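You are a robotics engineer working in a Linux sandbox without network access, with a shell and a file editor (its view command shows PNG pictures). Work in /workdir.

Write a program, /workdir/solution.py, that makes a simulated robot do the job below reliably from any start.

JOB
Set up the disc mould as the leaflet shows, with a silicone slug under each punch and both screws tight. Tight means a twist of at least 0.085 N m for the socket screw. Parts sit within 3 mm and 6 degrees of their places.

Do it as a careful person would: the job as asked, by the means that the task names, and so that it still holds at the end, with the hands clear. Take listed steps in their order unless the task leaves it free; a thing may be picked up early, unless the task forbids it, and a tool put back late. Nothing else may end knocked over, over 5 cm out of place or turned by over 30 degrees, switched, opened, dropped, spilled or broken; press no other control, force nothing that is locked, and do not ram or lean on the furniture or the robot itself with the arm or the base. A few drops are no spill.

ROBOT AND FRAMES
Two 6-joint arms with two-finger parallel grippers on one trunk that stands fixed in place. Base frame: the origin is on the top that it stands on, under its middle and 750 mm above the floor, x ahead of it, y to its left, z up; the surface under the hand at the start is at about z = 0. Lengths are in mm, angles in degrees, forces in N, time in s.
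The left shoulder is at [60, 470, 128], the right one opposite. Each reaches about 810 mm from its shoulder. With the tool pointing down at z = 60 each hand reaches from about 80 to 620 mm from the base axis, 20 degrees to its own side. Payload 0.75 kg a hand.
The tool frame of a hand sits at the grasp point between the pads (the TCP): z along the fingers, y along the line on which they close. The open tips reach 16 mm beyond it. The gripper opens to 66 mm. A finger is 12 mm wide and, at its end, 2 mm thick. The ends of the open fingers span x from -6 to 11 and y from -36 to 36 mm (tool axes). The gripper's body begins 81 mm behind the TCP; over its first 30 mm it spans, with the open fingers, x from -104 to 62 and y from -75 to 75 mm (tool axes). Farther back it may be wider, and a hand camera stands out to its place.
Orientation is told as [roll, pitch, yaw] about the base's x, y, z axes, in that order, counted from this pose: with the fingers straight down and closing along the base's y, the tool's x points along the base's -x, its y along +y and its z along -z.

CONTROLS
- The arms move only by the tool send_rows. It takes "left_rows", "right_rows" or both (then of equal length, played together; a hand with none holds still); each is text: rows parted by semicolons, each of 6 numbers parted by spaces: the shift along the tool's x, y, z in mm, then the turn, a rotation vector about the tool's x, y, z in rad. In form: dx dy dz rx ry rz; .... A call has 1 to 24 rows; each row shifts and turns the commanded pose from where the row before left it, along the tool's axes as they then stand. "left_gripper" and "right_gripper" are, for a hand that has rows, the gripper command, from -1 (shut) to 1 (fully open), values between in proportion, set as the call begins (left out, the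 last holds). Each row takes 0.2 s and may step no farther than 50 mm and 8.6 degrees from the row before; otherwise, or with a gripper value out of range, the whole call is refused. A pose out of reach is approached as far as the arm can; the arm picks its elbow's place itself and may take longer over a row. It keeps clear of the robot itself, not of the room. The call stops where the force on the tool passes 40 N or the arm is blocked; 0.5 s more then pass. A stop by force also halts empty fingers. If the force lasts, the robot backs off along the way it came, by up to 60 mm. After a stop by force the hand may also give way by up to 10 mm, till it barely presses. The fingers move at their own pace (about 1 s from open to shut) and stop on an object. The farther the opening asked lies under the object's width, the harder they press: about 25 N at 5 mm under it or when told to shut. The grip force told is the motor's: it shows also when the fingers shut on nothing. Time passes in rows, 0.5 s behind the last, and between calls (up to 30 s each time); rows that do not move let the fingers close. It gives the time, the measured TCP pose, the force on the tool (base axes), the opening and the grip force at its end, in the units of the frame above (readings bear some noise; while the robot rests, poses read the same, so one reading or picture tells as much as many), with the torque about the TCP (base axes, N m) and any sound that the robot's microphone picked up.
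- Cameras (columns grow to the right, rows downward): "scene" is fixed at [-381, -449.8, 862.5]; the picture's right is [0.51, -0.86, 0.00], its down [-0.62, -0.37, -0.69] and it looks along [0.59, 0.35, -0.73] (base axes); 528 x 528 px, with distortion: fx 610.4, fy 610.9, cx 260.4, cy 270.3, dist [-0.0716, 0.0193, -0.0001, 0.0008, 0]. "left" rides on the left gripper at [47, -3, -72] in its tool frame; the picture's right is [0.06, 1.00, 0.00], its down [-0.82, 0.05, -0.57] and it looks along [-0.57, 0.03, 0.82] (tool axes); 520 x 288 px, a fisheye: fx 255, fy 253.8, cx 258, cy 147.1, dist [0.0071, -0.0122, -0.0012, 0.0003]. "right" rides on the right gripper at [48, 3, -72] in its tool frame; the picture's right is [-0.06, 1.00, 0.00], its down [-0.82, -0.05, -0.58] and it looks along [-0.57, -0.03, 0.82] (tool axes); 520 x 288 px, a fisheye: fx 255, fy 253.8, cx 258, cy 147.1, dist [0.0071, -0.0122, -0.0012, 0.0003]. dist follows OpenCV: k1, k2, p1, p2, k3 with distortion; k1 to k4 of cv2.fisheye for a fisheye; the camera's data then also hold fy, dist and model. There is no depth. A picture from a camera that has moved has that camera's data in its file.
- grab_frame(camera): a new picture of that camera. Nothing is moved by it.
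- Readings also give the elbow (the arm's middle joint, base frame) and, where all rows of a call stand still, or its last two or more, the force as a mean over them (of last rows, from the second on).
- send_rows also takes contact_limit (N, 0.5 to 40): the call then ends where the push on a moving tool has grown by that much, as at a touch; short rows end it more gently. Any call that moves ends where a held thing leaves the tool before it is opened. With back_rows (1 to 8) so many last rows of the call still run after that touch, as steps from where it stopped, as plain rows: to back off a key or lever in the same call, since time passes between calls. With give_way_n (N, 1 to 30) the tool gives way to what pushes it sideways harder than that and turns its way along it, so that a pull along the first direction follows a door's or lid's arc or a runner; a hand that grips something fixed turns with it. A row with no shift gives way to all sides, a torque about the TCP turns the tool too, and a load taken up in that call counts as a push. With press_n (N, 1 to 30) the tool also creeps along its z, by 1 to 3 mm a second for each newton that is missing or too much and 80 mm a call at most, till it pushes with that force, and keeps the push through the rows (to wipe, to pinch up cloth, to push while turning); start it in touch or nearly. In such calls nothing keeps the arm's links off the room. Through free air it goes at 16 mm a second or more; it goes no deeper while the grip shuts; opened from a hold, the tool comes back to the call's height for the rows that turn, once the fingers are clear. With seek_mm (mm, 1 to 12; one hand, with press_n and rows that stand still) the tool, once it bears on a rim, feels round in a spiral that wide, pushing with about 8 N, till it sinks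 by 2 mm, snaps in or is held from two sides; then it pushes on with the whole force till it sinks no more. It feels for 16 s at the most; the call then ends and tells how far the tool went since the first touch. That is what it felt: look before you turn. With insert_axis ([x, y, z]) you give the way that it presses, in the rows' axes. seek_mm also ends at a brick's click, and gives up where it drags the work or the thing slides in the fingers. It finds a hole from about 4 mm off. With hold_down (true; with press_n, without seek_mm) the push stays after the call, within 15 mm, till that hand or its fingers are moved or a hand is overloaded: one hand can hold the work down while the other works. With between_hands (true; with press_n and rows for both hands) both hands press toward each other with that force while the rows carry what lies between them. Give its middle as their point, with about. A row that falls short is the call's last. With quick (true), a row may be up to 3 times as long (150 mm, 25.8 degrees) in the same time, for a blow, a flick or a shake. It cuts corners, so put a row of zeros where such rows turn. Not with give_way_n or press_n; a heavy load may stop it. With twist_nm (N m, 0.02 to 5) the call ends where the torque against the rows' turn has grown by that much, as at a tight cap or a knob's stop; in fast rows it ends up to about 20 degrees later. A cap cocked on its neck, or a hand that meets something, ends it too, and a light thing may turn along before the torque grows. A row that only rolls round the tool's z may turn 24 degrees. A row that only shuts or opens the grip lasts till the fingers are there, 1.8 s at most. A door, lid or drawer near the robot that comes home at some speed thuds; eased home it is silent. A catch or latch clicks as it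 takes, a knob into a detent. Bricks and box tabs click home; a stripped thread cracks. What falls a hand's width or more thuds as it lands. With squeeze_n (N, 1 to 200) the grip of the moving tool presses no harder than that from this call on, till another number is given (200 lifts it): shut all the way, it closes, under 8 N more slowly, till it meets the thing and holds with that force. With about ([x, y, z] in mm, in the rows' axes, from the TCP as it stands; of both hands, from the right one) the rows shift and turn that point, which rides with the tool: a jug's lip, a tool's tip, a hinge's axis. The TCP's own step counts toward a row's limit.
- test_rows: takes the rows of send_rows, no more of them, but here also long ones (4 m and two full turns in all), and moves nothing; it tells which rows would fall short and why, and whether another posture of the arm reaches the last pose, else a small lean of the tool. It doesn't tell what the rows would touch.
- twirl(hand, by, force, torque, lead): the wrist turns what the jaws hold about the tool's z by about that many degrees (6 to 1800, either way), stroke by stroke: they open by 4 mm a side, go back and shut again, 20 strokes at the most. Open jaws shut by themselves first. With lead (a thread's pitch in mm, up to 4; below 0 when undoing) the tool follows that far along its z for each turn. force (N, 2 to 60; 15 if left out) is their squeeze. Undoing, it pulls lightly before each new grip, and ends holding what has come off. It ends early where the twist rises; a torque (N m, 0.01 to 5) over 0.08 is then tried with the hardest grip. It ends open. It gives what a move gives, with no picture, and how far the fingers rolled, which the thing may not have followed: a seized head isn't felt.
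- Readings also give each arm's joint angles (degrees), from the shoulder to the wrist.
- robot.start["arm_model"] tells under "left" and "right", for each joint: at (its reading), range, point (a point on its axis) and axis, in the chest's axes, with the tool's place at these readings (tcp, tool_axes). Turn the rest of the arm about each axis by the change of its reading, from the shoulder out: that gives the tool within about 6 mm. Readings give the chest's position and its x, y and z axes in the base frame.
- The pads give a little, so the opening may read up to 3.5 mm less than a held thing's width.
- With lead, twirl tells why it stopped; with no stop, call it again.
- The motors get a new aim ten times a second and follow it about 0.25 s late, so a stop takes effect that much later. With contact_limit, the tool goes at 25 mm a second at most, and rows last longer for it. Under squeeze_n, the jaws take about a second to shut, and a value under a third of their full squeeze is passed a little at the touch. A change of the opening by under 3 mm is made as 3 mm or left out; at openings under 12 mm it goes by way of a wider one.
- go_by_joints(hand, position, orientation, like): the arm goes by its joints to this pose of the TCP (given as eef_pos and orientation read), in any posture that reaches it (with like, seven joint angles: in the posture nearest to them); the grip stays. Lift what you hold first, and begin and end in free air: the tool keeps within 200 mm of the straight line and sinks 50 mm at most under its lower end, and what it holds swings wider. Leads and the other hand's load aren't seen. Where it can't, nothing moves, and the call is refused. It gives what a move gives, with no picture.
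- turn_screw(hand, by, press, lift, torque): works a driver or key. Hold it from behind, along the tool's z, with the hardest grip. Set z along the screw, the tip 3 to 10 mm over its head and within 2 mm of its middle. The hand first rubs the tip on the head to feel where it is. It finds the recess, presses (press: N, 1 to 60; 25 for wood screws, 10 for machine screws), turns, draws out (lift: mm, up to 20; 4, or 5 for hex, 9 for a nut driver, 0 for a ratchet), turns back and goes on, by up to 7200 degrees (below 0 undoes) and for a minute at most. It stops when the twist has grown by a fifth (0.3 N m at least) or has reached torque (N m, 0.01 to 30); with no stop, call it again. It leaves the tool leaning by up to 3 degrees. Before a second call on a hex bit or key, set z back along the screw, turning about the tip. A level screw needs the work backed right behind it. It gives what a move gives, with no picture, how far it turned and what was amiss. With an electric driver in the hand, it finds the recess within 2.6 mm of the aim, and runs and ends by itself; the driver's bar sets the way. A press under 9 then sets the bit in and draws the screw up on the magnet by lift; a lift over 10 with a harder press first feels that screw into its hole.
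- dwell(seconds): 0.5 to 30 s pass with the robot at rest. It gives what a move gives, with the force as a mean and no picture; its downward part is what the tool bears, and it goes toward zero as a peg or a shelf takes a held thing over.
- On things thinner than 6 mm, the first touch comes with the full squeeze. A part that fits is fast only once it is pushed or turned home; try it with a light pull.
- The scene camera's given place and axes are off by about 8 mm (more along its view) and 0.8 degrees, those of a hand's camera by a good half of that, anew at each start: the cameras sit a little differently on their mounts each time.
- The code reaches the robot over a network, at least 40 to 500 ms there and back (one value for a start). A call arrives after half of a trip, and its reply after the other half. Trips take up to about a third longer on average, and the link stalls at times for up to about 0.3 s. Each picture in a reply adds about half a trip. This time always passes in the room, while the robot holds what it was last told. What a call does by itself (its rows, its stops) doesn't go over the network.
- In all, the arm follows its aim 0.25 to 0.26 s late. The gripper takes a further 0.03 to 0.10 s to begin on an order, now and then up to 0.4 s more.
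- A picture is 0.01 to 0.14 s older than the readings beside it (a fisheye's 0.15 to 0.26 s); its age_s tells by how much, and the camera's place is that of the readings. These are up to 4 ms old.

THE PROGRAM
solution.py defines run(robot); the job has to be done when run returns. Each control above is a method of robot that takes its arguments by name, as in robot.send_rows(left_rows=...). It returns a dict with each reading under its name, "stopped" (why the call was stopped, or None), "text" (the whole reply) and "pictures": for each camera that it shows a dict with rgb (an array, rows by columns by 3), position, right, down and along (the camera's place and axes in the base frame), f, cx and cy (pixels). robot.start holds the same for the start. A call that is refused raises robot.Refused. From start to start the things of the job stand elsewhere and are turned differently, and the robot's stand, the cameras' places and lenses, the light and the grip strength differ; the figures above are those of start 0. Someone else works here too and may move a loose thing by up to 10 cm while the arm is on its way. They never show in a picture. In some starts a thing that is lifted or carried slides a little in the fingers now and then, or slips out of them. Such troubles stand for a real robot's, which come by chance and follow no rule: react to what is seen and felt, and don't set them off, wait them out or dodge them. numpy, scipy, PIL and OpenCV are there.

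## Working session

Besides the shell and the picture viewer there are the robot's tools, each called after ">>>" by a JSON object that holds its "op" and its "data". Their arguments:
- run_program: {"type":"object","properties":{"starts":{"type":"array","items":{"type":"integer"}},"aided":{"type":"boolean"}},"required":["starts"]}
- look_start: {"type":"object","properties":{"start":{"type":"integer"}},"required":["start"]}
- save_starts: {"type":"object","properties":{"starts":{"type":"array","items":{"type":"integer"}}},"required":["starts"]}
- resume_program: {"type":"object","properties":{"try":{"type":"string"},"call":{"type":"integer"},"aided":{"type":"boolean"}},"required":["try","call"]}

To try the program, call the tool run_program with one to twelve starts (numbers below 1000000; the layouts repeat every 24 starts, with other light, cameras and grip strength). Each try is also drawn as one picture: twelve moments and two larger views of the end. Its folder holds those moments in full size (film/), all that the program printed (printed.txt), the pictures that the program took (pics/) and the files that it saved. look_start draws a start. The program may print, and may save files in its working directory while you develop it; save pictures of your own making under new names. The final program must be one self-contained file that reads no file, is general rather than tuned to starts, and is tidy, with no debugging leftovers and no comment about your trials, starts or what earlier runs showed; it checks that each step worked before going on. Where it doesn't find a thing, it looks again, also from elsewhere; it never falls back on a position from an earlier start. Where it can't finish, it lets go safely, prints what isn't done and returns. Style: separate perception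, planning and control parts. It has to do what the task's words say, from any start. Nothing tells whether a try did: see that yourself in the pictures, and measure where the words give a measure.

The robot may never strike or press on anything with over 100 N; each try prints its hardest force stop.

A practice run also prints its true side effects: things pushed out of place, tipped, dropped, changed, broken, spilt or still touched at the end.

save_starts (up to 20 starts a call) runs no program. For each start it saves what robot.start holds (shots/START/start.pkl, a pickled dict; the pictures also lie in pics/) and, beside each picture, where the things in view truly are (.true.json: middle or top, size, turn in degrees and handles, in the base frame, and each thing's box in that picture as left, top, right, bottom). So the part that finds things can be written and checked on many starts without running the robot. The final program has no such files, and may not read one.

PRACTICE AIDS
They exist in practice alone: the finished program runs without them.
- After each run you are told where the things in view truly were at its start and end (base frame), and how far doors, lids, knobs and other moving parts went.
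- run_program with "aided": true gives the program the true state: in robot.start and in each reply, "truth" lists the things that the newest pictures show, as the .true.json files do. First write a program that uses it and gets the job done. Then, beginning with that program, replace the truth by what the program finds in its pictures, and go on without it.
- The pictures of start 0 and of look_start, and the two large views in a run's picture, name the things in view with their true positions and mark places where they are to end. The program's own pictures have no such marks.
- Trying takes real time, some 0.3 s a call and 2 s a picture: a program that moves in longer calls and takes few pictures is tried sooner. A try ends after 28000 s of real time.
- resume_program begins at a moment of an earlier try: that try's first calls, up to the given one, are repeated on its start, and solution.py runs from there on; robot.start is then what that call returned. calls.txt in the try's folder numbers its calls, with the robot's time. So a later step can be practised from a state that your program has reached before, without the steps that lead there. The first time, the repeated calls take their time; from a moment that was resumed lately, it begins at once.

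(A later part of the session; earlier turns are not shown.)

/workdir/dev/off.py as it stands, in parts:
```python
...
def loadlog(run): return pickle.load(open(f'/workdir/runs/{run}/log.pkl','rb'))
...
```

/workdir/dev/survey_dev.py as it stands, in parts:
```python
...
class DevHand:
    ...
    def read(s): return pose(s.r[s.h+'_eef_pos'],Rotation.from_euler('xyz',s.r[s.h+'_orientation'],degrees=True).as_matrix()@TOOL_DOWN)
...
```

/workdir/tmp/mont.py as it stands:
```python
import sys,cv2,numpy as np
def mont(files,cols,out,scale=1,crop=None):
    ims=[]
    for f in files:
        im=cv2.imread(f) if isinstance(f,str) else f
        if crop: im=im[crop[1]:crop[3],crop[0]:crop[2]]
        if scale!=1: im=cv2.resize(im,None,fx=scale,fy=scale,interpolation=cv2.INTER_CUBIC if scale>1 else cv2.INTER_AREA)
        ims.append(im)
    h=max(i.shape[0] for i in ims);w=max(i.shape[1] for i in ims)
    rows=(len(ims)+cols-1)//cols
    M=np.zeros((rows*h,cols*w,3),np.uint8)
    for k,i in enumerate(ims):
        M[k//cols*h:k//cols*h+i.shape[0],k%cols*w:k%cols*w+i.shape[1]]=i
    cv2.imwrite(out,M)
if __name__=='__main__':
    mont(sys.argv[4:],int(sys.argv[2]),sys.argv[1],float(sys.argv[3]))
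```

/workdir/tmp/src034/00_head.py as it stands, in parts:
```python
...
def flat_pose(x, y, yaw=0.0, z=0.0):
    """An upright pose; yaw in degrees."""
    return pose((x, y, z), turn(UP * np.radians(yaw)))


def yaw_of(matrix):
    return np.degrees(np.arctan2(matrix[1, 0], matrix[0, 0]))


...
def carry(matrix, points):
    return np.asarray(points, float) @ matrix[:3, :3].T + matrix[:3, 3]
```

```bash
cd /workdir && cat tmp/pp2.py; cat tmp/fin.py; python tmp/fin.py 034; cat dev/devlib.py dev/off.py; cat tmp/tr.py tmp/v4.py tmp/ed.py
```

```text
exec(open('/workdir/dev/off.py').read())
exec(open('/workdir/src/70_job.py').read().split('@dataclass')[0])
ims=[]
for run in sorted(sum((glob.glob('/workdir/runs/%s_start*'%a) for a in sys.argv[1:]),[]),key=lambda r:int(r.split('start')[1])):
    d,cal,pics=loadrun(run.split('/')[-1])
    P=[p for p in pics if 'press plate' in p.tag][-1]
    T={t['name']:t for t in P.truth};B=flat_pose(*T['mould bolster']['centre'][:2],T['mould bolster']['yaw']);tr=carry(inv(B),T['press plate']['centre'])[:2]+(12,0)
    mem=[Thing(BOLSTER,pose())]+[Thing(s.shape,s.at(s.home)) for s in SEATS[:-2]];plate=Thing(PRESS_PLATE,SEATS[-2].at(68))
    cam=cal.camera(P);g=inv(cam)@d['B']
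    whole=fit_around(P,Stack(tuple(mem+[plate])),g,spread((2,2,2.5),(.35,.35,.5)),[pose()],COARSE[2:])
    pf=fit_shape(P,PRESS_PLATE,whole.pose@plate.pose,spread((2,2,1.5),(.35,.35,1)),COARSE[2:])
    s=run.split('/')[-1][4:]+' true '+str(tr.round(1))
    base=Stack(tuple(m for m in mem if m.shape in (BOLSTER,RETAINER)));bl=[Thing(PRESS_PLATE,pf.pose)]+[Thing(m.shape,whole.pose@m.pose) for m in mem if m.shape in(INSERT,PUNCH,PILLAR)]
    f=fit_around(P,base,pf.pose@inv(plate.pose),spread((2,2,.3),(.1,.1,1)),star(2.5),FINE,bl)
    s+=' est %s sc %.2f n %d'%((step_of(inv(f.pose@plate.pose)@pf.pose)*[1,1,1,57,57,57]).round(1),f.score,f.points)
    print(s)
    if len(ims)<4: ims.append(overlay(P,base,f.pose,2,blockers=bl))
cv2.imwrite('/workdir/tmp/v.png',np.vstack([np.hstack(ims[:2]),np.hstack(ims[2:])])[::1,::1])
exec(open('/workdir/dev/off.py').read())
NAMES={'cavity insert':INSERT,'retainer plate':RETAINER,'press plate':PRESS_PLATE,'brass punch':PUNCH,'silicone slug':SLUG,'socket screw':SCREW,'guide pillar':PILLAR,'stem thermometer':THERMOMETER,'mould bolster':BOLSTER}
for run in sorted(sum((glob.glob('/workdir/runs/%s_start*'%a) for a in sys.argv[1:]),[]),key=lambda r:int(r.split('start')[1])):
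    d=loadlog(run.split('/')[-1]);last={};out=[]
    for e in d['log']:
        if e['kind']=='pic':
            T=e['truth'] or []
            b=[t for t in T if t['name']=='mould bolster']
            if b: B=flat_pose(*b[0]['centre'][:2],b[0]['yaw'])
            for t in T:
                if t['name'] in NAMES and t['name']!='mould bolster' and 'B' in dir():
                    p=carry(inv(B),t['centre'])
                    if abs(p[0])<100 and abs(p[1])<30:
                        last[t['name'],int(round(p[0]/36))if t['name'] not in('press plate','retainer plate') else 0]=(p,t['tilt'],wrap(t['yaw']-yaw_of(B),180),t['foot_top_z'])
    s=run.split('/')[-1][4:]
    for nm in('press plate','retainer plate'):
        if (nm,0) in last: p,t,y,z=last[nm,0];s+=' %s (%.1f %.1f) y%d'%(nm[:3],p[0]+12,p[1],y)
    s+=' pil '+' '.join('(%.1f %.1f t%d)'%(*(v[0][:2]-min(PILLAR_HOLES,key=lambda h:norm(h-v[0][:2]))),v[1]) for k,v in last.items() if k[0]=='guide pillar')
    s+=' z '+' '.join('%s%d'%(k[0].split()[1][:2],v[3][0]) for k,v in sorted(last.items()))
    print(s)
start41 pre (-0.1 -0.5) y0 ret (-0.6 0.8) y-1 pil (0.4 0.8 t0) (-0.2 -0.9 t0) z pu41 pu41 pu41 in10 in10 in10 pi10 pi10 pl68 pl28 sl30 sl30 sl30 sc20 sc20 th10
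start42 pre (1.6 -0.7) y0 ret (0.6 -0.4) y0 pil (-0.0 0.3 t1) (0.5 -0.0 t1) z pu41 pu41 pu41 in10 in10 in10 pi10 pi10 pl68 pl28 sl30 sl30 sl30 sc20 th9
start43 pre (1.3 -1.1) y-1 ret (-0.4 0.4) y-1 pil (0.6 0.4 t1) (0.3 -1.1 t2) (-2.2 -2.4 t1) z pu41 pu41 pu41 in10 in10 in10 pi10 pi50 pi10 pl68 pl28 sl30 sl30 sl30 sc20 sc20 th9
start44 pre (1.2 0.4) y0 ret (-1.0 0.3) y0 pil (0.2 -0.5 t1) (-0.4 0.3 t0) z pu41 pu41 pu41 in10 in10 in10 pi10 pi10 pl68 pl28 sl30 sl30 sl30 sc20 sc20 th9
start45 pre (1.3 1.0) y-1 ret (-0.1 0.5) y-1 pil (1.0 1.5 t1) (0.3 0.1 t1) z pu41 pu41 pu41 in10 in10 in10 pi10 pi10 pl68 pl28 sl30 sl30 sl30 sc23 sc20 th9
start46 pre (1.8 3.0) y0 ret (-0.1 -0.1) y0 pil (0.3 1.7 t3) (0.5 0.7 t2) z pu41 pu41 pu41 in10 in10 in10 pi10 pi10 pl68 pl28 sl30 sl30 sl30 sc20 sc20 th10
start47 pre (3.0 -0.7) y-1 ret (1.0 -0.6) y-1 pil (1.4 -0.2 t2) (1.5 -1.0 t2) z pu41 pu41 pu41 in10 in10 in10 pi10 pi10 pl68 pl28 sl30 sl30 sl30 sc20 th10
start48 pre (-0.0 -1.0) y0 ret (0.6 -0.2) y0 pil (0.2 0.8 t0) (0.2 -0.5 t0) z pu41 pu41 pu41 in10 in10 in10 pi10 pi10 pl68 pl28 sl30 sl30 sl30 sc20 th10
start49 pre (1.0 -0.6) y-1 ret (0.0 -0.6) y0 pil (0.2 -0.2 t0) (-2.2 -1.2 t1) (-0.2 -1.1 t0) z pu41 pu41 pu41 in10 in10 in10 pi10 pi49 pi10 pl68 pl28 sl30 sl30 sl30 sc20 sc20 th9
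start50 pre (1.8 -0.4) y0 ret (0.8 -0.3) y-1 pil (1.1 0.5 t1) (0.7 -0.0 t1) (-2.5 -0.5 t1) z pu41 pu41 pu41 in10 in10 in10 pi10 pi50 pi10 pl68 pl28 sl30 sl30 sl30 sc20 th9
start51 pre (-1.5 -1.4) y0 ret (-0.2 0.3) y0 pil (0.1 0.5 t1) (-0.6 -0.8 t2) (-2.4 0.5 t1) z pu41 pu41 pu41 in10 in10 in10 pi10 pi49 pi10 pl68 pl28 sl30 sl30 sl30 sc20 th10
start52 pre (1.8 0.3) y0 ret (-0.1 0.8) y0 pil (0.9 0.1 t1) (0.7 0.9 t1) z pu41 pu41 pu41 in10 in10 in10 pi10 pi10 pl68 pl28 sl30 sl30 sl30 sc20 sc20 th9


# ---- dev only ----
import pickle
np.set_printoptions(precision=2,suppress=True,linewidth=200)
LOG=[];TXT=[]
def note(*a): TXT.append('%4d '%(LOG[-1]['n'] if LOG else 0)+' '.join(str(x) for x in a))
class Spy:
    def __init__(s,robot): s._r=robot;s.start=robot.start;s.Refused=robot.Refused;s.last=robot.start;s.n=0;s.tag=''
    def __getattr__(s,name):
        f=getattr(s._r,name)
        def g(**k):
            r=f(**k);s.n+=1
            if name=='grab_frame': LOG.append(dict(kind='pic',n=s.n,tag=s.tag,h=k['camera'],r=s.last,pic=r['pictures'][k['camera']],truth=r.get('truth')))
            else:
                rr={a:b for a,b in r.items() if a!='pictures'};LOG.append(dict(kind=name,n=s.n,k=k,r=rr,tag=s.tag))
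                if name!='test_rows': s.last=rr
            return r
        return g
def dump(robot,**extra):
    pickle.dump(dict(log=LOG,start=robot.start,**extra),open('log.pkl','wb'));open('notes.txt','w').write('\n'.join(TXT)+'\n')
def tpose(t): return flat_pose(t['centre'][0],t['centre'][1],t['yaw'],t['foot_top_z'][0])
def nominal_mount(start,h):
    p=start['pictures'][h];return inv(read_pose(start,h))@pose(p['position'],Rotation.from_matrix(np.c_[p['right'],p['down'],p['along']]).as_matrix())
DEG=np.array([1,1,1,57.3,57.3,57.3])
NAMES={'cavity insert':INSERT,'retainer plate':RETAINER,'press plate':PRESS_PLATE,'brass punch':PUNCH,'silicone slug':SLUG,'socket screw':SCREW,'guide pillar':PILLAR,'stem thermometer':THERMOMETER,'mould bolster':BOLSTER}
def true_of(seat,bench):
    T=next((e['truth'] for e in LOG[::-1] if e['kind']=='pic'),None) or [];p=carry(bench.mould.pose,(*seat.place,0))
    return [(t['foot_top_z'],t['tilt'],t['yaw']) for t in T if NAMES.get(t['name']) is seat.shape and norm(t['centre'][:2]-p[:2])<17]
def _fixed():
    d={k:v for k,v in globals().items() if isinstance(v,(Round,Block))}
    d.update({'seat%d'%k:m for k,m in enumerate(SEATS)});return d
CLASSES=lambda:{k:v for k,v in globals().items() if isinstance(v,type) and v.__module__==__name__}
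def save_state(F,robot,name):
    ids={id(v):k for k,v in {**_fixed(),**CLASSES()}.items()};ids[id(robot)]='robot'
    class P(pickle.Pickler):
        def persistent_id(s,o): return ids.get(id(o))
    with open(name,'wb') as f:P(f).dump(F)
def load_state(robot,name):
    d={**_fixed(),**CLASSES(),'robot':robot}
    class U(pickle.Unpickler):
        def persistent_load(s,k): return d[k]
    return U(open(name,'rb')).load()
"""offline helpers on top of the src modules"""
import glob,pickle,sys,time
sys.path.insert(0,'/workdir/tmp')
from mont import mont
for f in sorted(glob.glob('/workdir/src/[0-4]*.py')): exec(compile(open(f).read(),f,'exec'))
np.set_printoptions(precision=2,suppress=True,linewidth=200)
def loadlog(run): return pickle.load(open(f'/workdir/runs/{run}/log.pkl','rb'))
def readpose(r,h): return pose(r[h+'_eef_pos'],Rotation.from_euler('xyz',r[h+'_orientation'],degrees=True).as_matrix()@TOOL_DOWN)
ARMS={h:Arm(h) for h in('left','right')}
def mkpic(e):
    h=e['h'];p=Picture(e['pic'],h,ARMS[h].joints(readpose(e['r'],h)),e['r'][h+'_finger_gap']);p.raw=e['pic']['rgb'];p.tag=e['tag'];return p
def nominal(d,h):
    p=d['start']['pictures'][h];return inv(readpose(d['start'],h))@pose(p['position'],Rotation.from_matrix(np.c_[p['right'],p['down'],p['along']]).as_matrix())
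def canvas(p,s=2): return cv2.resize(p.raw[...,::-1].copy(),None,fx=s,fy=s,interpolation=cv2.INTER_CUBIC)
def dots(im,px,s=2,col=(0,255,255)):
    for u in px: cv2.circle(im,(int((u[0]+.5)*s),int((u[1]+.5)*s)),0 if s<4 else 1,col,-1)
    return im
def overlay(p,shape,cp,s=2,im=None,col=(0,255,255),blockers=()):
    return dots(canvas(p,s) if im is None else im,visible_edges(p,shape,cp,blockers)[1],s,col)
def crop(p,cp,shape,half=45,s=4,draw=True,blockers=()):
    c=p.project(carry(cp,[[0,0,shape.height*.7]]))[0];im=overlay(p,shape,cp,s,blockers=blockers) if draw else canvas(p,s)
    return cv2.getRectSubPix(im,(2*half*s,2*half*s),(float(c[0]*s),float(c[1]*s)))
def alltruth(d):
    T={}
    for t in d['start']['truth']+[t for e in d['log'] for t in (e.get('truth') or [])]: T[(t['name'],tuple(t['centre']))]=t
    return list(T.values())
def tpose(t): return flat_pose(t['centre'][0],t['centre'][1],t['yaw'],t['foot_top_z'][0])
def loadrun(run):
    d=loadlog(run);cal=Calibration(ARMS)
    if 'cal' in d: cal.errors,cal.mounts=d['cal']
    pics=[mkpic(e) for e in d['log'] if e['kind']=='pic']
    for p,e in zip(pics,[e for e in d['log'] if e['kind']=='pic']):
        p.n=e.get('n');p.truth=e.get('truth')
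        if p.side in cal.mounts:p.mask_fingers(cal.mount(p.side))
    return d,cal,pics
def load6(run):
    d=loadlog(run);cal=Calibration(ARMS);c,lm=pickle.load(open(f'/workdir/tmp/cal_{run}.pkl','rb'))
    for h in c:cal.errors[h],cal.mounts[h]=c[h]
    pics=[mkpic(e) for e in d['log'] if e['kind']=='pic']
    for p in pics:p.mask_fingers(cal.mount(p.side))
    return d,cal,pics,lm
def rect(p,C,o,ax,ay,xr,yr,s=2,grid=50):
    X,Y=np.meshgrid(np.arange(xr[0],xr[1],1/s),np.arange(yr[1],yr[0],-1/s));W=np.array(o)+X[...,None]*np.array(ax)+Y[...,None]*np.array(ay)
    px=p.project(carry(inv(C),W));im=cv2.remap(p.raw[...,::-1].copy(),px[...,0].astype('f'),px[...,1].astype('f'),1)
    if grid:
        for x in range(-1000,1000,grid):
            for y in range(-1000,1000,grid):
                u,v=int((x-xr[0])*s),int((yr[1]-y)*s)
                if 0<=u<im.shape[1] and 0<=v<im.shape[0]:cv2.circle(im,(u,v),2 if x and y else 3,(0,255,255) if x and y else (0,0,255),-1)
    return im
# usage: tr.py RUN a b : trace of calls
exec(open('/workdir/dev/off.py').read())
d,cal,pics=loadrun(sys.argv[1]);a,b=int(sys.argv[2]),int(sys.argv[3])
for e in d['log']:
    if a<=e['n']<=b and e['kind']!='pic':
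        h='left' if 'left_rows' in e['k'] or e['k'].get('hand')=='left' else 'right';r=e['r'];j=ARMS[h].joints(readpose(r,h));T=cal.tool(h,j)
        print(e['n'],e['kind'][:4],h[0],len(e['k'].get(h+'_rows','').split(';')),carry(T,PINCH).round(1),j.round(1),np.round(r[h+'_ft_force']),r[h+'_finger_gap'],(r['stopped'] or '')[:50],*[l for l in r['text'].split('\n') if 'short' in l or 'reach' in l][:1])
# usage: v4.py RUN:a-b,... whole pictures, 3 a row
exec(open('/workdir/dev/off.py').read())
ims=[];cache={}
for a in sys.argv[1].split(','):
    r,n=a.split(':');lo,hi=(map(int,n.split('-')) if '-' in n else (int(n),int(n)))
    if r not in cache: cache[r]=loadrun(r)
    for p in cache[r][2]:
        if lo<=p.n<=hi:
            im=canvas(p,1);cv2.putText(im,'%s:%d'%(r[9:],p.n),(5,20),0,.6,(0,255,255),2);ims.append(im)
while len(ims)%3: ims.append(ims[0]*0)
cv2.imwrite('/workdir/tmp/v.png',np.vstack([np.hstack(ims[i:i+3]) for i in range(0,len(ims),3)]));print(len(ims))
def sub(p,*pairs):
    s=open(p).read()
    for a,b in pairs:
        assert s.count(a)==1,(p,a,s.count(a))
        s=s.replace(a,b)
    open(p,'w').write(s)
def cut(p,a,b,new=''):
    s=open(p).read();i=s.index(a);j=s.index(b,i) if b else len(s);open(p,'w').write(s[:i]+new+s[j:])
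```

```bash
cd /workdir && grep -n -A60 "== set in the press plate" runs/034_start46/notes.txt | cut -c1-200 | head -80
```

```text
480:1010 == set in the press plate at (-12.0, 0.0) 
481-1012  take press plate left 0 180 [308.7  110.48  -0.  ] 0
482-1016   spare press plate 0.95 0.65 [ 0.16 -0.33 -0.81 -0.03 -0.03 -0.02]
483-1018   spare press plate 0.94 0.65 [ 0.21 -0.47  0.15 -0.07 -0.04  0.02]
484-1025   shut 49.6 32.6 [ 1.04 -0.32 -0.52]
485-1027   held 0.91 0.58 [ 0.19 -0.    0.01 -0.08  0.09  0.3 ] slid 0.91 [ 0.31 -0.   -0.01 -0.08  0.06  0.3 ] 49.6 
486-1030   held 0.90 0.58 [ 0.1  -0.01 -0.02 -0.06  0.15  0.29] slid 0.90 [ 0.16 -0.01 -0.04 -0.05  0.14  0.29] 49.6 
487-1030   group bolster 0.78 0.22 [-0.19 -0.24 -0.15 -0.48  0.27 -0.26]
488-1033   held 0.91 0.58 [ 0.11 -0.    0.03 -0.04  0.11  0.29] slid 0.91 [ 0.14 -0.    0.04 -0.02  0.08  0.29] 49.6 
489-1033   group bolster 0.00 0.00 [ 0.  0.  0.  0. -0.  0.]
490-1033   peck (0, 0) [-0.64 -0.4   8.73 -0.03  0.    0.07]
491-1034      gap 8.7 miss 0.7 down 3.0 lag -inf [-0.79  0.06  5.47] -3.0
492-1035      gap 5.5 miss 0.9 down 3.0 lag 1.9 [ 0.82 -0.34  4.35] 1.5
493-1036      gap 4.3 miss 0.8 down 1.8 lag -2.3 [-0.34  1.25  0.3 ] -2.7
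494-1037      gap 0.3 miss 1.3 down 0.0 lag -3.9 [ 0.66 -0.06 -1.35] 0.2
495-1038      gap -1.4 miss 0.7 down 1.7 lag -2.9 [ 0.57 -0.73 -2.09] 1.9
496-1039      gap -2.1 miss 1.1 down 1.7 lag -3.9 [ 0.2   0.78 -4.77] -2.4
497-1050      sunk 1.5 lag 3.3 11.5
498-1050   sunk to 67.5
499-1054   group bolster 0.89 0.61 [ 1.94  2.33 -0.3  -0.05 -0.14 -0.37]
500-1054   judge 0.90 0.55 [ 0.04  0.01 -0.06  0.05 -0.14 -0.04]
501-1054 == set in the thermometer at (88.0, 0.0) 
502-1056  take thermometer right 16 15 [ 326.11 -397.19    4.  ] 0
503-1060   group rack 0.91 0.99 [-0.56 -0.4  -0.5   0.48  0.04 -0.02]
504-1060   spare thermometer 0.79 0.80 [-0.35 -0.06  0.11 -0.01 -0.08 -0.  ]
505-1062   spare thermometer 0.79 0.78 [-0.22  0.06  0.23 -0.   -0.07 -0.  ]
506-1067   shut 28.1 33.1 [ 0.33 -0.26 -0.38]
507-1069   held 0.88 0.70 [-0.56  0.02  0.04  0.18 -1.3  -0.07] slid 0.67 [-3.62 -0.27  3.65 -0.16  2.75 -0.24] 28.1 
508-1072   held 0.84 0.70 [-0.4   0.12 -0.42  0.06 -1.31  0.02] slid 0.62 [-0.71 -0.02  3.75 -0.09  2.89  0.03] 28.1 
509-1072   group bolster 0.81 0.66 [ 0.02  0.38 -0.12 -1.13 -0.23 -0.77]
510-1072   target 0.90 0.17 [-0.07 -0.11  0.07]
511-1074   held 0.86 0.70 [-0.29  0.06 -0.58 -0.04 -1.04  0.04] slid 0.63 [ 0.53 -0.08  2.23 -1.63  7.76  0.97] 28.1 
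512-1074   group bolster 0.75 0.65 [-0.05 -0.06 -0.42 -0.75 -0.14 -0.12]
513-1074   target 0.87 0.16 [-0.1  -0.13  0.12]
514-1074   peck (0, 0) [ 1.09  0.51 10.32 -0.27 -0.06 -0.02]
515-1075      gap 10.3 miss 2.4 down 3.0 lag -inf [-0.13  1.27  8.12] 3.1
516-1076      gap 8.1 miss 1.0 down 3.0 lag -1.7 [-0.15  0.89  3.56] 4.3
517-1077      gap 3.6 miss 0.3 down 1.7 lag -0.2 [-0.46  0.04  1.69] 2.2
518-1078      gap 1.7 miss 0.7 down 0.0 lag -1.1 [-0.11 -0.28  0.7 ] 0.9
519-1079      gap 0.7 miss 0.5 down 1.7 lag 0.3 [-0.   -0.09  0.3 ] 4.1
520-1080      gap 0.3 miss 0.2 down 1.7 lag -0.3 [-0.16 -0.96 -1.95] 1.9
521-1081      gap -2.0 miss 0.4 down 1.7 lag 1.3 [-0.16 -0.96 -2.15] 3.6
522-1082      gap -2.2 miss 0.3 down 1.7 lag 1.1 [-0.22 -1.13 -4.03] 3.4
523-1089      sunk 3.0 lag 3.6 14.9
524-1089   sunk to 11.0
525-1093   group bolster 0.69 0.97 [-0.51  0.45 -0.72 -0.99  0.31 -0.75]
526-1093   judge 0.76 0.89 [ 0.22 -0.1   1.14  0.07  0.37  0.  ]
```

```bash
cd /workdir && ls runs/034_start46 | head -30; for s in 46 47 50 52; do n=$(grep "sunk to 6" runs/034_start$s/notes.txt | tail -1 | awk '{print $1}'); echo s$s $n; python tmp/tr.py 034_start$s $((n-13)) $((n+3)); done
```

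```text
calls.txt
film
film.png
log.pkl
notes.txt
pics
printed.txt
solution.py
state0.pkl
state1.pkl
state10.pkl
state11.pkl
state12.pkl
state13.pkl
state14.pkl
state15.pkl
state16.pkl
state17.pkl
state18.pkl
state19.pkl
state2.pkl
state20.pkl
state3.pkl
state4.pkl
state5.pkl
state6.pkl
state7.pkl
state8.pkl
state9.pkl
steps.txt
s46 1050
1037 send l 1 [156.3 -45.5  90.9] [ 80.3  37.4  56.9  -1.5  84.1 -36.3] [0. 1. 0.] 49.6 
1038 send l 1 [156.2 -46.1  90.1] [ 80.3  37.3  57.1  -1.5  83.7 -36.3] [ 1. -4.  2.] 49.6 
1039 send l 1 [155.8 -44.7  87.4] [ 80.3  37.6  57.1  -1.5  84.  -36.2] [-1.  6. -2.] 49.6 
1040 send l 1 [156.1 -45.5  87.1] [ 80.3  37.7  57.1  -1.4  83.8 -36.2] [ 1. -2.  0.] 49.6 
1041 send l 1 [156.3 -46.4  86.5] [ 80.3  37.8  57.   -1.5  83.6 -36.3] [ 0. -1.  1.] 49.6 
1042 send l 1 [156.1 -46.   82.9] [ 80.3  38.   57.4  -1.5  83.3 -36.2] [0. 3. 0.] 49.6 
1043 send l 1 [156.3 -47.1  82.3] [ 80.3  38.   57.5  -1.4  82.9 -36.3] [ 1. -3.  2.] 49.6 
1044 send l 1 [156.4 -47.2  80.5] [ 80.2  38.1  57.7  -1.4  82.6 -36.3] [ 0. -3.  2.] 49.6 
1045 send l 1 [156.4 -47.2  78.7] [ 80.3  38.2  57.8  -1.5  82.4 -36.3] [ 0. -1.  0.] 49.6 
1046 send l 1 [156.4 -47.3  77. ] [ 80.2  38.2  58.1  -1.4  82.  -36.3] [-0. -3.  1.] 49.6 
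1047 send l 1 [156.1 -47.   74.1] [ 80.3  38.2  58.7  -1.4  81.5 -36.2] [ 0. -2.  2.] 49.6 
1048 send l 1 [156.3 -47.4  71.5] [ 80.3  38.4  58.9  -1.4  81.1 -36.2] [ 0. -2.  1.] 49.6 
1049 send l 1 [156.5 -47.8  70.6] [ 80.3  38.4  59.   -1.4  80.8 -36.2] [ 1. -7.  7.] 49.6 
1050 send l 1 [156.6 -48.1  70.4] [ 80.3  38.3  59.2  -1.4  80.6 -36.4] [ 1. -9. 12.] 49.6 
1051 send l 1 [156.4 -48.4  70.6] [ 80.3  38.3  59.2  -1.4  80.5 -36.4] [ 1. -5.  4.] 49.6 
1052 send l 1 [157.  -49.3  70.5] [ 80.2  38.3  59.2  -1.4  80.2 -36.4] [ 1. -6.  2.] 57.4 
1053 send l 6 [157.1 -48.2 101.2] [ 80.2  37.8  54.1  -1.6  86.3 -36.5] [ 1. -2. -5.] 57.4 
s47 1217
1204 send l 1 [204.6 -22.8  93.9] [ 74.1  34.5  61.4  -0.4  83.3 -13.6] [-3. 13. -5.] 49.5 
1205 send l 1 [205.  -23.5  93.9] [ 74.   34.6  61.3  -0.4  83.3 -13.6] [-2.  5. -1.] 49.5 
1206 send l 1 [204.6 -22.9  91.5] [ 74.1  34.6  61.6  -0.4  83.  -14. ] [ 1. -3.  1.] 49.5 
1207 send l 1 [204.3 -21.8  89.7] [ 74.1  34.8  61.7  -0.4  83.2 -13.9] [-2. 10. -4.] 49.5 
1208 send l 1 [204.2 -22.4  87.1] [ 74.1  35.2  61.5  -0.4  83.2 -13.9] [-3.  8. -1.] 49.5 
1209 send l 1 [204.4 -22.9  86. ] [ 74.1  35.4  61.4  -0.4  83.1 -13.9] [-2.  7. -1.] 49.5 
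1210 send l 1 [204.9 -25.3  84.2] [ 74.1  35.5  61.5  -0.4  82.4 -13.9] [ 0. -2.  1.] 49.5 
1211 send l 1 [204.9 -25.   82.2] [ 74.1  35.5  61.9  -0.5  82.  -13.8] [ 0. -2.  1.] 49.5 
1212 send l 1 [205.  -25.1  80.5] [ 74.1  35.5  62.2  -0.4  81.6 -13.8] [-0. -0.  1.] 49.5 
1213 send l 1 [204.7 -25.2  78.7] [ 74.1  35.6  62.5  -0.4  81.3 -13.9] [ 1. -1.  1.] 49.5 
1214 send l 1 [204.8 -24.5  76.8] [ 74.1  35.5  63.   -0.4  80.8 -13.9] [-0. -2.  2.] 49.5 
1215 send l 1 [204.9 -25.1  74.4] [ 74.1  35.7  63.   -0.4  80.6 -13.9] [ 1. -0.  2.] 49.5 
1216 send l 1 [204.9 -24.7  71.7] [ 74.1  35.7  63.5  -0.4  80.  -13.9] [ 0. -2.  1.] 49.5 
1217 send l 1 [204.8 -25.3  70.9] [ 74.1  35.8  63.6  -0.4  79.8 -14. ] [ 0. -4.  5.] 49.5 
1218 send l 1 [204.9 -25.4  70.9] [ 74.1  35.7  63.6  -0.4  79.7 -14. ] [-1.  6. -0.] 49.5 
1219 send l 1 [204.9 -25.5  71. ] [ 74.1  35.7  63.6  -0.4  79.7 -14. ] [-2.  4. -0.] 57.5 
1220 send l 6 [205.3 -25.7 102.4] [ 74.1  35.1  58.6  -0.3  85.5 -14.2] [ 0. -3. -5.] 57.5 
s50 1015
1002 send l 1 [123.7 -44.5  92. ] [82.8 37.6 57.7  0.6 83.5  2.6] [-1.  5. -2.] 49.4 
1003 send l 1 [123.5 -44.3  91.8] [82.8 37.6 57.7  0.8 83.6  2.6] [-0.  4. -1.] 49.4 
1004 send l 1 [123.2 -44.2  90.3] [83.  37.7 57.8  0.5 83.5  2.8] [-0.  7. -2.] 49.4 
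1005 send l 1 [123.2 -43.2  86.9] [82.9 38.2 57.6  0.5 83.9  2.7] [-2. 15. -5.] 49.4 
1006 send l 1 [122.5 -45.   86.8] [82.9 38.1 57.7  0.8 83.3  2.6] [-0.  3. -0.] 49.4 
1007 send l 1 [122.6 -46.   84.5] [82.9 38.2 57.9  0.9 82.8  2.5] [ 0.  2. -0.] 49.4 
1008 send l 1 [122.5 -45.9  82.5] [82.9 38.3 58.3  0.9 82.4  2.4] [ 2. -4.  2.] 49.4 
1009 send l 1 [122.7 -46.3  81.3] [82.9 38.2 58.5  0.9 82.   2.4] [-1. -2.  1.] 49.4 
1010 send l 1 [122.4 -46.4  79.5] [82.9 38.3 58.8  0.9 81.7  2.4] [-0. -3.  2.] 49.4 
1011 send l 16 [123.6 -44.3  74.8] [82.7 38.5 59.3  0.9 81.5  2.4] [-0. -1. -2.] 49.4 
1012 send l 1 [123.9 -45.   74.4] [82.7 38.4 59.5  0.9 81.1  2.4] [-0. -2.  0.] 49.4 
1013 send l 1 [124.2 -46.4  73.8] [82.7 38.5 59.5  0.9 80.8  2.4] [-0. -3.  1.] 49.4 
1014 send l 1 [124.1 -46.5  72.1] [82.7 38.5 59.8  0.9 80.3  2.4] [-0. -3.  2.] 49.4 
1015 send l 1 [124.4 -47.2  70.9] [82.7 38.6 59.8  0.8 80.1  2.5] [ 1. -5.  5.] 49.4 
1016 send l 1 [124.3 -47.2  70.9] [82.7 38.6 59.9  0.8 80.1  2.5] [-1.  5. -2.] 49.4 
1017 send l 1 [124.3 -47.   71.1] [82.7 38.6 59.9  0.8 80.1  2.5] [-1.  5. -2.] 57.5 
1018 send l 6 [123.2 -45.8 102.8] [82.8 38.2 54.5  1.  86.5  2.5] [ 0. -6. -4.] 57.5 
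s52 1141
1128 send l 1 [191.9 -27.4  93.1] [75.2 35.4 60.4 -0.3 86.6 -1.8] [-1.  4.  0.] 49.6 
1129 send l 1 [192.1 -27.6  91.2] [75.1 35.5 60.7 -0.3 86.2 -1.8] [ 0. -2.  1.] 49.6 
1130 send l 1 [191.3 -26.3  87.7] [75.2 35.9 60.8 -0.4 86.5 -1.7] [-4. 10. -3.] 49.6 
1131 send l 1 [191.2 -26.7  86.4] [75.3 36.1 60.6 -0.4 86.5 -1.7] [-1.  6. -0.] 49.6 
1132 send l 1 [191.3 -27.6  85.8] [75.3 36.  60.8 -0.4 86.  -1.7] [ 1. -3.  1.] 49.6 
1133 send l 1 [191.6 -28.4  84. ] [75.3 36.3 60.7 -0.4 85.9 -1.7] [-0. -0.  1.] 49.6 
1134 send l 1 [191.2 -28.3  82.3] [75.3 36.3 61.  -0.4 85.6 -1.7] [ 1. -2.  1.] 49.6 
1135 send l 1 [191.1 -28.   79.4] [75.3 36.3 61.6 -0.4 85.  -1.7] [-0. -2.  0.] 49.6 
1136 send l 1 [191.3 -28.4  77.5] [75.3 36.4 61.8 -0.4 84.6 -1.7] [ 0. -2.  2.] 49.6 
1137 send l 1 [191.1 -27.9  74.7] [75.3 36.4 62.2 -0.4 84.2 -1.7] [ 0. -2.  1.] 49.6 
1138 send l 1 [191.3 -28.1  73.7] [75.3 36.5 62.4 -0.4 83.9 -1.7] [ 0. -1.  1.] 49.6 
1139 send l 1 [191.4 -28.8  71.8] [75.3 36.7 62.4 -0.4 83.8 -1.7] [ 0. -2.  2.] 49.6 
1140 send l 1 [191.5 -29.3  70.8] [75.3 36.7 62.6 -0.4 83.3 -1.7] [ 2. -6.  8.] 49.6 
1141 send l 1 [191.5 -29.6  70.6] [75.3 36.7 62.6 -0.4 83.2 -1.6] [ 2. -5.  9.] 49.6 
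1142 send l 1 [191.5 -29.6  70.7] [75.3 36.6 62.6 -0.4 83.2 -1.6] [ 0. -1.  2.] 49.6 
1143 send l 1 [191.5 -29.5  70.8] [75.3 36.6 62.7 -0.4 83.2 -1.7] [-0.  2. -2.] 57.5 
1144 send l 6 [191.4 -28.9 102.7] [75.3 35.9 57.9 -0.4 89.1 -1.7] [ 0. -2. -5.] 57.5 
```

```bash
cd /workdir && cat src/30_kin.py; tail -5 runs/034_start45/printed.txt; grep -n "screw 0" runs/034_start45/notes.txt | tail -12 | cut -c1-150
```

```text
# ======================================================================================================
# Planning: kinematics
# ======================================================================================================

SIDES = ("left", "right")
WAIST, SHOULDER, ELBOW, FOREARM, PITCH, ROLL = np.eye(6)


class Arm:
    """Kinematics of one arm. Joints, in degrees: waist, shoulder, elbow, forearm roll, wrist pitch, wrist roll."""

    UPPER = np.array([59.55, 0.0, 300.0])
    FOREARM = 300.0
    HAND = 199.7
    LOW = np.array([-170.0, -100.0, 22.0, -100.0, 12.0, -171.0])
    HIGH = np.array([170.0, 66.0, 165.0, 100.0, 122.0, 171.0])

    def __init__(self, side):
        self.sign = 1 if side == "right" else -1
        self.shoulder = np.array([60.0, -470.0 * self.sign, 128.0])

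    def chain(self, joints):
        """The joints' axes, a point on each, and the tool's pose."""
        s = self.sign
        local_axes = ((0, 0, s), (0, 1, 0), (0, 1, 0), (s, 0, 0), (0, 1, 0), (s, 0, 0))
        links = ((0, 0, 0), self.UPPER, (self.FOREARM, 0, 0), (0, 0, 0), (0, 0, 0), (self.HAND, 0, 0))
        rotation, point, axes, points = np.eye(3), self.shoulder, [], []
        for angle, axis, link in zip(np.radians(joints - np.array([0, 0, 90, 0, 0, 0])), local_axes, links):
            axes.append(rotation @ axis)
            points.append(point)
            rotation = rotation @ turn(np.multiply(axis, angle))
            point = point + rotation @ link
        return np.array(axes), np.array(points), pose(point, rotation @ turn((0, np.pi / 2, 0)))

    def tool(self, joints):
        return self.chain(joints)[2]

    def jacobian(self, joints, point=None):
        """Shift of a point on the tool and turn of the tool, per degree of each joint."""
        axes, points, tool = self.chain(joints)
        point = tool[:3, 3] if point is None else point
        return np.radians(np.vstack([np.cross(axes, point - points).T, axes.T]))

    def joints(self, tool):
        """Joints for a tool pose, with the elbow up and the wrist bent down; stretched where out of reach."""
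        wrist = tool[:3, 3] - self.HAND * tool[:3, 2] - self.shoulder
        azimuth = np.arctan2(wrist[1], wrist[0])
        upper, span = norm(self.UPPER), norm(wrist)
        at_shoulder = np.arccos(np.clip((upper ** 2 + span ** 2 - self.FOREARM ** 2) / (2 * upper * span), -1, 1))
        at_elbow = np.arccos(np.clip((upper ** 2 + self.FOREARM ** 2 - span ** 2) / (2 * upper * self.FOREARM), -1, 1))
        crank = np.arctan2(self.UPPER[0], self.UPPER[2])
        shoulder = np.pi / 2 - np.arcsin(wrist[2] / span) - at_shoulder - crank
        elbow = np.pi - at_elbow + crank
        forearm = turn(UP * azimuth) @ turn((0, shoulder + elbow - np.pi / 2, 0))
        m = forearm.T @ tool[:3, :3] @ turn((0, -np.pi / 2, 0))
        wrist_joints = (self.sign * np.arctan2(m[1, 0], -m[2, 0]), np.arccos(np.clip(m[0, 0], -1, 1)),
                        self.sign * np.arctan2(m[0, 1], m[0, 2]))
        return np.degrees(np.r_[self.sign * azimuth, shoulder, elbow, wrist_joints])

    def margin(self, joints):
        """Degrees to the nearest joint limit."""
        return min((joints - self.LOW).min(), (self.HIGH - joints).min())

    def overhang(self, joints):
        """How far the top of the upper arm leans out behind the shoulder, away from the bench's middle."""
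        return -self.UPPER[2] * np.sin(np.radians(joints[1])) * np.sin(np.radians(joints[0]))

    def between(self, start, end, pace=38.0):
        """Joints on the way from start to end, near enough to each other for one row each, slower at both ends."""
        samples = [self.tool(start + (end - start) * share) for share in np.linspace(0, 1, 5)]
        gaps = np.array([pose_gap(a, b) for a, b in zip(samples, samples[1:])])
        count = int(4 * max(norm(gaps[:, :3], axis=1).max(), 290 * norm(gaps[:, 3:], axis=1).max()) / pace) + 1
        shares = np.r_[0.4, np.arange(1, count), count - 0.4, count] / count
        return [start + (end - start) * share for share in shares]


def tool_at(place, heading, lean=0.0):
    """The tool's pose with its camera facing this way, and its fingers leaning forward; in degrees."""
    return pose(place, turn(UP * np.radians(heading)) @ turn((0, -np.radians(lean), 0)) @ TOOL_DOWN)


def steering(slopes, shift, yaw=None):
    """The turns of waist, shoulder and one wrist joint that make a small shift; with the roll, also a small yaw."""
    axes, roll = ([0, 1, 2], []) if yaw is None else ([0, 1, 2, 5], [5])
    joints = max(([0, 1, wrist, *roll] for wrist in (3, 4)), key=lambda set_: abs(np.linalg.det(slopes[np.ix_(axes, set_)])))
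    turns = np.zeros(6)
    turns[joints] = np.linalg.solve(slopes[np.ix_(axes, joints)], np.r_[shift, 0, 0, yaw or 0][axes])
    return turns
open 0
172: 365   screw 0.79 0.67 [-0.15  0.16  0.08] 26.0 [([26.0, 52.0], 0, -80.0)]
178: 398   screw 0.77 0.65 [-0.09  0.   -0.28] 23.33333333333333 [([23.0, 49.0], 0, 43.0)]
182: 403   screw 0.79 0.67 [-0.09  0.06 -0.13] 23.33333333333333 [([23.0, 49.0], 0, 43.0)]
189: 439   screw 0.85 0.41 [ 0.02  0.19 -0.24] 20.0 [([20.0, 46.0], 0, -76.0)]
192: 448   screw 0.87 0.43 [-0.11  0.15 -0.22] 20.0 [([20.0, 46.0], 0, -84.0)]
199: 500   screw 0.79 0.41 [-0.03  0.2  -0.28] 20.0 [([20.0, 46.0], 0, -96.0)]
203: 520   screw 0.82 0.42 [-0.08  0.18 -0.21] 20.0 [([20.0, 46.0], 0, -98.0)]
207: 528   screw 0.82 0.67 [ 0.13  0.08 -0.23] 23.33333333333333 []
214: 567   screw 0.83 0.42 [-0.01 -0.11 -0.11] 20.0 []
217: 578   screw 0.82 0.43 [ 0.05 -0.09 -0.1 ] 20.0 []
224: 629   screw 0.83 0.47 [ 0.05 -0.07  0.03] 20.0 []
228: 650   screw 0.83 0.43 [ 0.07 -0.11 -0.3 ] 20.0 []
```

```bash
cd /workdir && cat > tmp/pp3.py <<'E'
exec(open('/workdir/dev/off.py').read())
for run in sorted(sum((glob.glob('/workdir/runs/%s_start*'%a) for a in sys.argv[1:]),[]),key=lambda r:int(r.split('start')[1])):
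    d=loadlog(run.split('/')[-1]);out=[]
    for e in d['log']:
        if e['kind']=='pic' and int(e['tag'].split()[0])>=19:
            T={t['name']:t for t in e['truth'] or []}
            if 'mould bolster' in T: B=flat_pose(*T['mould bolster']['centre'][:2],T['mould bolster']['yaw'])
            if 'press plate' in T and T['press plate']['foot_top_z'][0]==68:
                v=tuple((carry(inv(B),T['press plate']['centre'])[:2]+(12,0)).round(0))
                if not out or out[-1][1]!=v: out.append((e['n'],v))
    L=[l for l in open(run+'/notes.txt').read().split('== set in the press')[-1].split('== set in the therm')[0].split('\n') if 'group' in l][-1]
    print(run[-7:],round(yaw_of(B)),B[:2,3],[(n,np.array(v).tolist()) for n,v in out],L[20:])
E
python tmp/pp3.py 031 034; python tmp/v4.py 034_start46:1030-1093
```

```text
start13 -114 [150. -20.] [(1178, [0.0, 1.0])]  0.86 0.58 [ 0.63  2.33 -0.1   0.16 -0.26 -0.82]
start14 -81 [179. -20.] [(1120, [2.0, -0.0])]  0.92 0.61 [ 1.11  1.05 -0.32  0.1  -0.19 -0.28]
start15 -92 [111. -18.] [(1227, [2.0, -2.0]), (1261, [1.0, -2.0])]  0.90 0.60 [ 1.42 -2.72 -0.15  0.21 -0.18 -0.29]
start16 -79 [210.   2.] [(1135, [1.0, 0.0])]  0.87 0.61 [ 0.35  0.85 -0.27  0.13 -0.25 -0.3 ]
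start41 -68 [179. -46.] [(1030, [-0.0, -1.0])]  0.82 0.58 [-0.22 -0.11 -0.11 -0.11 -0.09 -0.12]
start42 -77 [165.   1.] [(1310, [4.0, -1.0]), (1330, [3.0, -1.0]), (1345, [2.0, -1.0])]  0.89 0.61 [ 3.97 -0.13  0.15  0.07 -0.15 -0.36]
start43 -74 [161. -43.] [(1159, [1.0, -1.0])]  0.86 0.61 [ 1.34 -0.68  0.37  0.12 -0.14 -0.46]
start44 -66 [192. -19.] [(1305, [1.0, 0.0])]  0.90 0.61 [ 0.4   2.22 -0.04  0.13 -0.23 -0.27]
start45 -63 [165.  15.] [(1064, [2.0, 1.0]), (1105, [1.0, 1.0])]  0.85 0.60 [ 1.47  0.55  0.23  0.15 -0.22 -0.4 ]
start46 -115 [155. -55.] [(1054, [2.0, 3.0])]  0.89 0.61 [ 1.94  2.33 -0.3  -0.05 -0.14 -0.37]
start47 -88 [208. -33.] [(1221, [4.0, -1.0]), (1261, [3.0, -1.0])]  0.89 0.59 [ 2.71 -0.34  0.25  0.13 -0.17 -0.55]
start48 -53 [206. -31.] [(1238, [-0.0, -1.0])]  0.87 0.59 [ 0.8  -1.37 -0.26 -0.11 -0.11  0.37]
start49 -93 [149. -21.] [(1312, [1.0, -1.0])]  0.86 0.63 [ 1.84  0.12 -0.68  0.04 -0.14 -0.41]
start50 -81 [136. -58.] [(1019, [2.0, -0.0])]  0.84 0.59 [ 1.84  0.16  0.48  0.31 -0.33  0.33]
start51 -79 [152. -58.] [(1357, [-2.0, -1.0])]  0.88 0.63 [-1.22 -1.32 -0.51  0.1  -0.25 -0.21]
start52 -77 [190. -38.] [(1145, [2.0, 0.0])]  0.84 0.61 [ 1.08  0.01 -0.27  0.09 -0.16 -0.61]
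9
```

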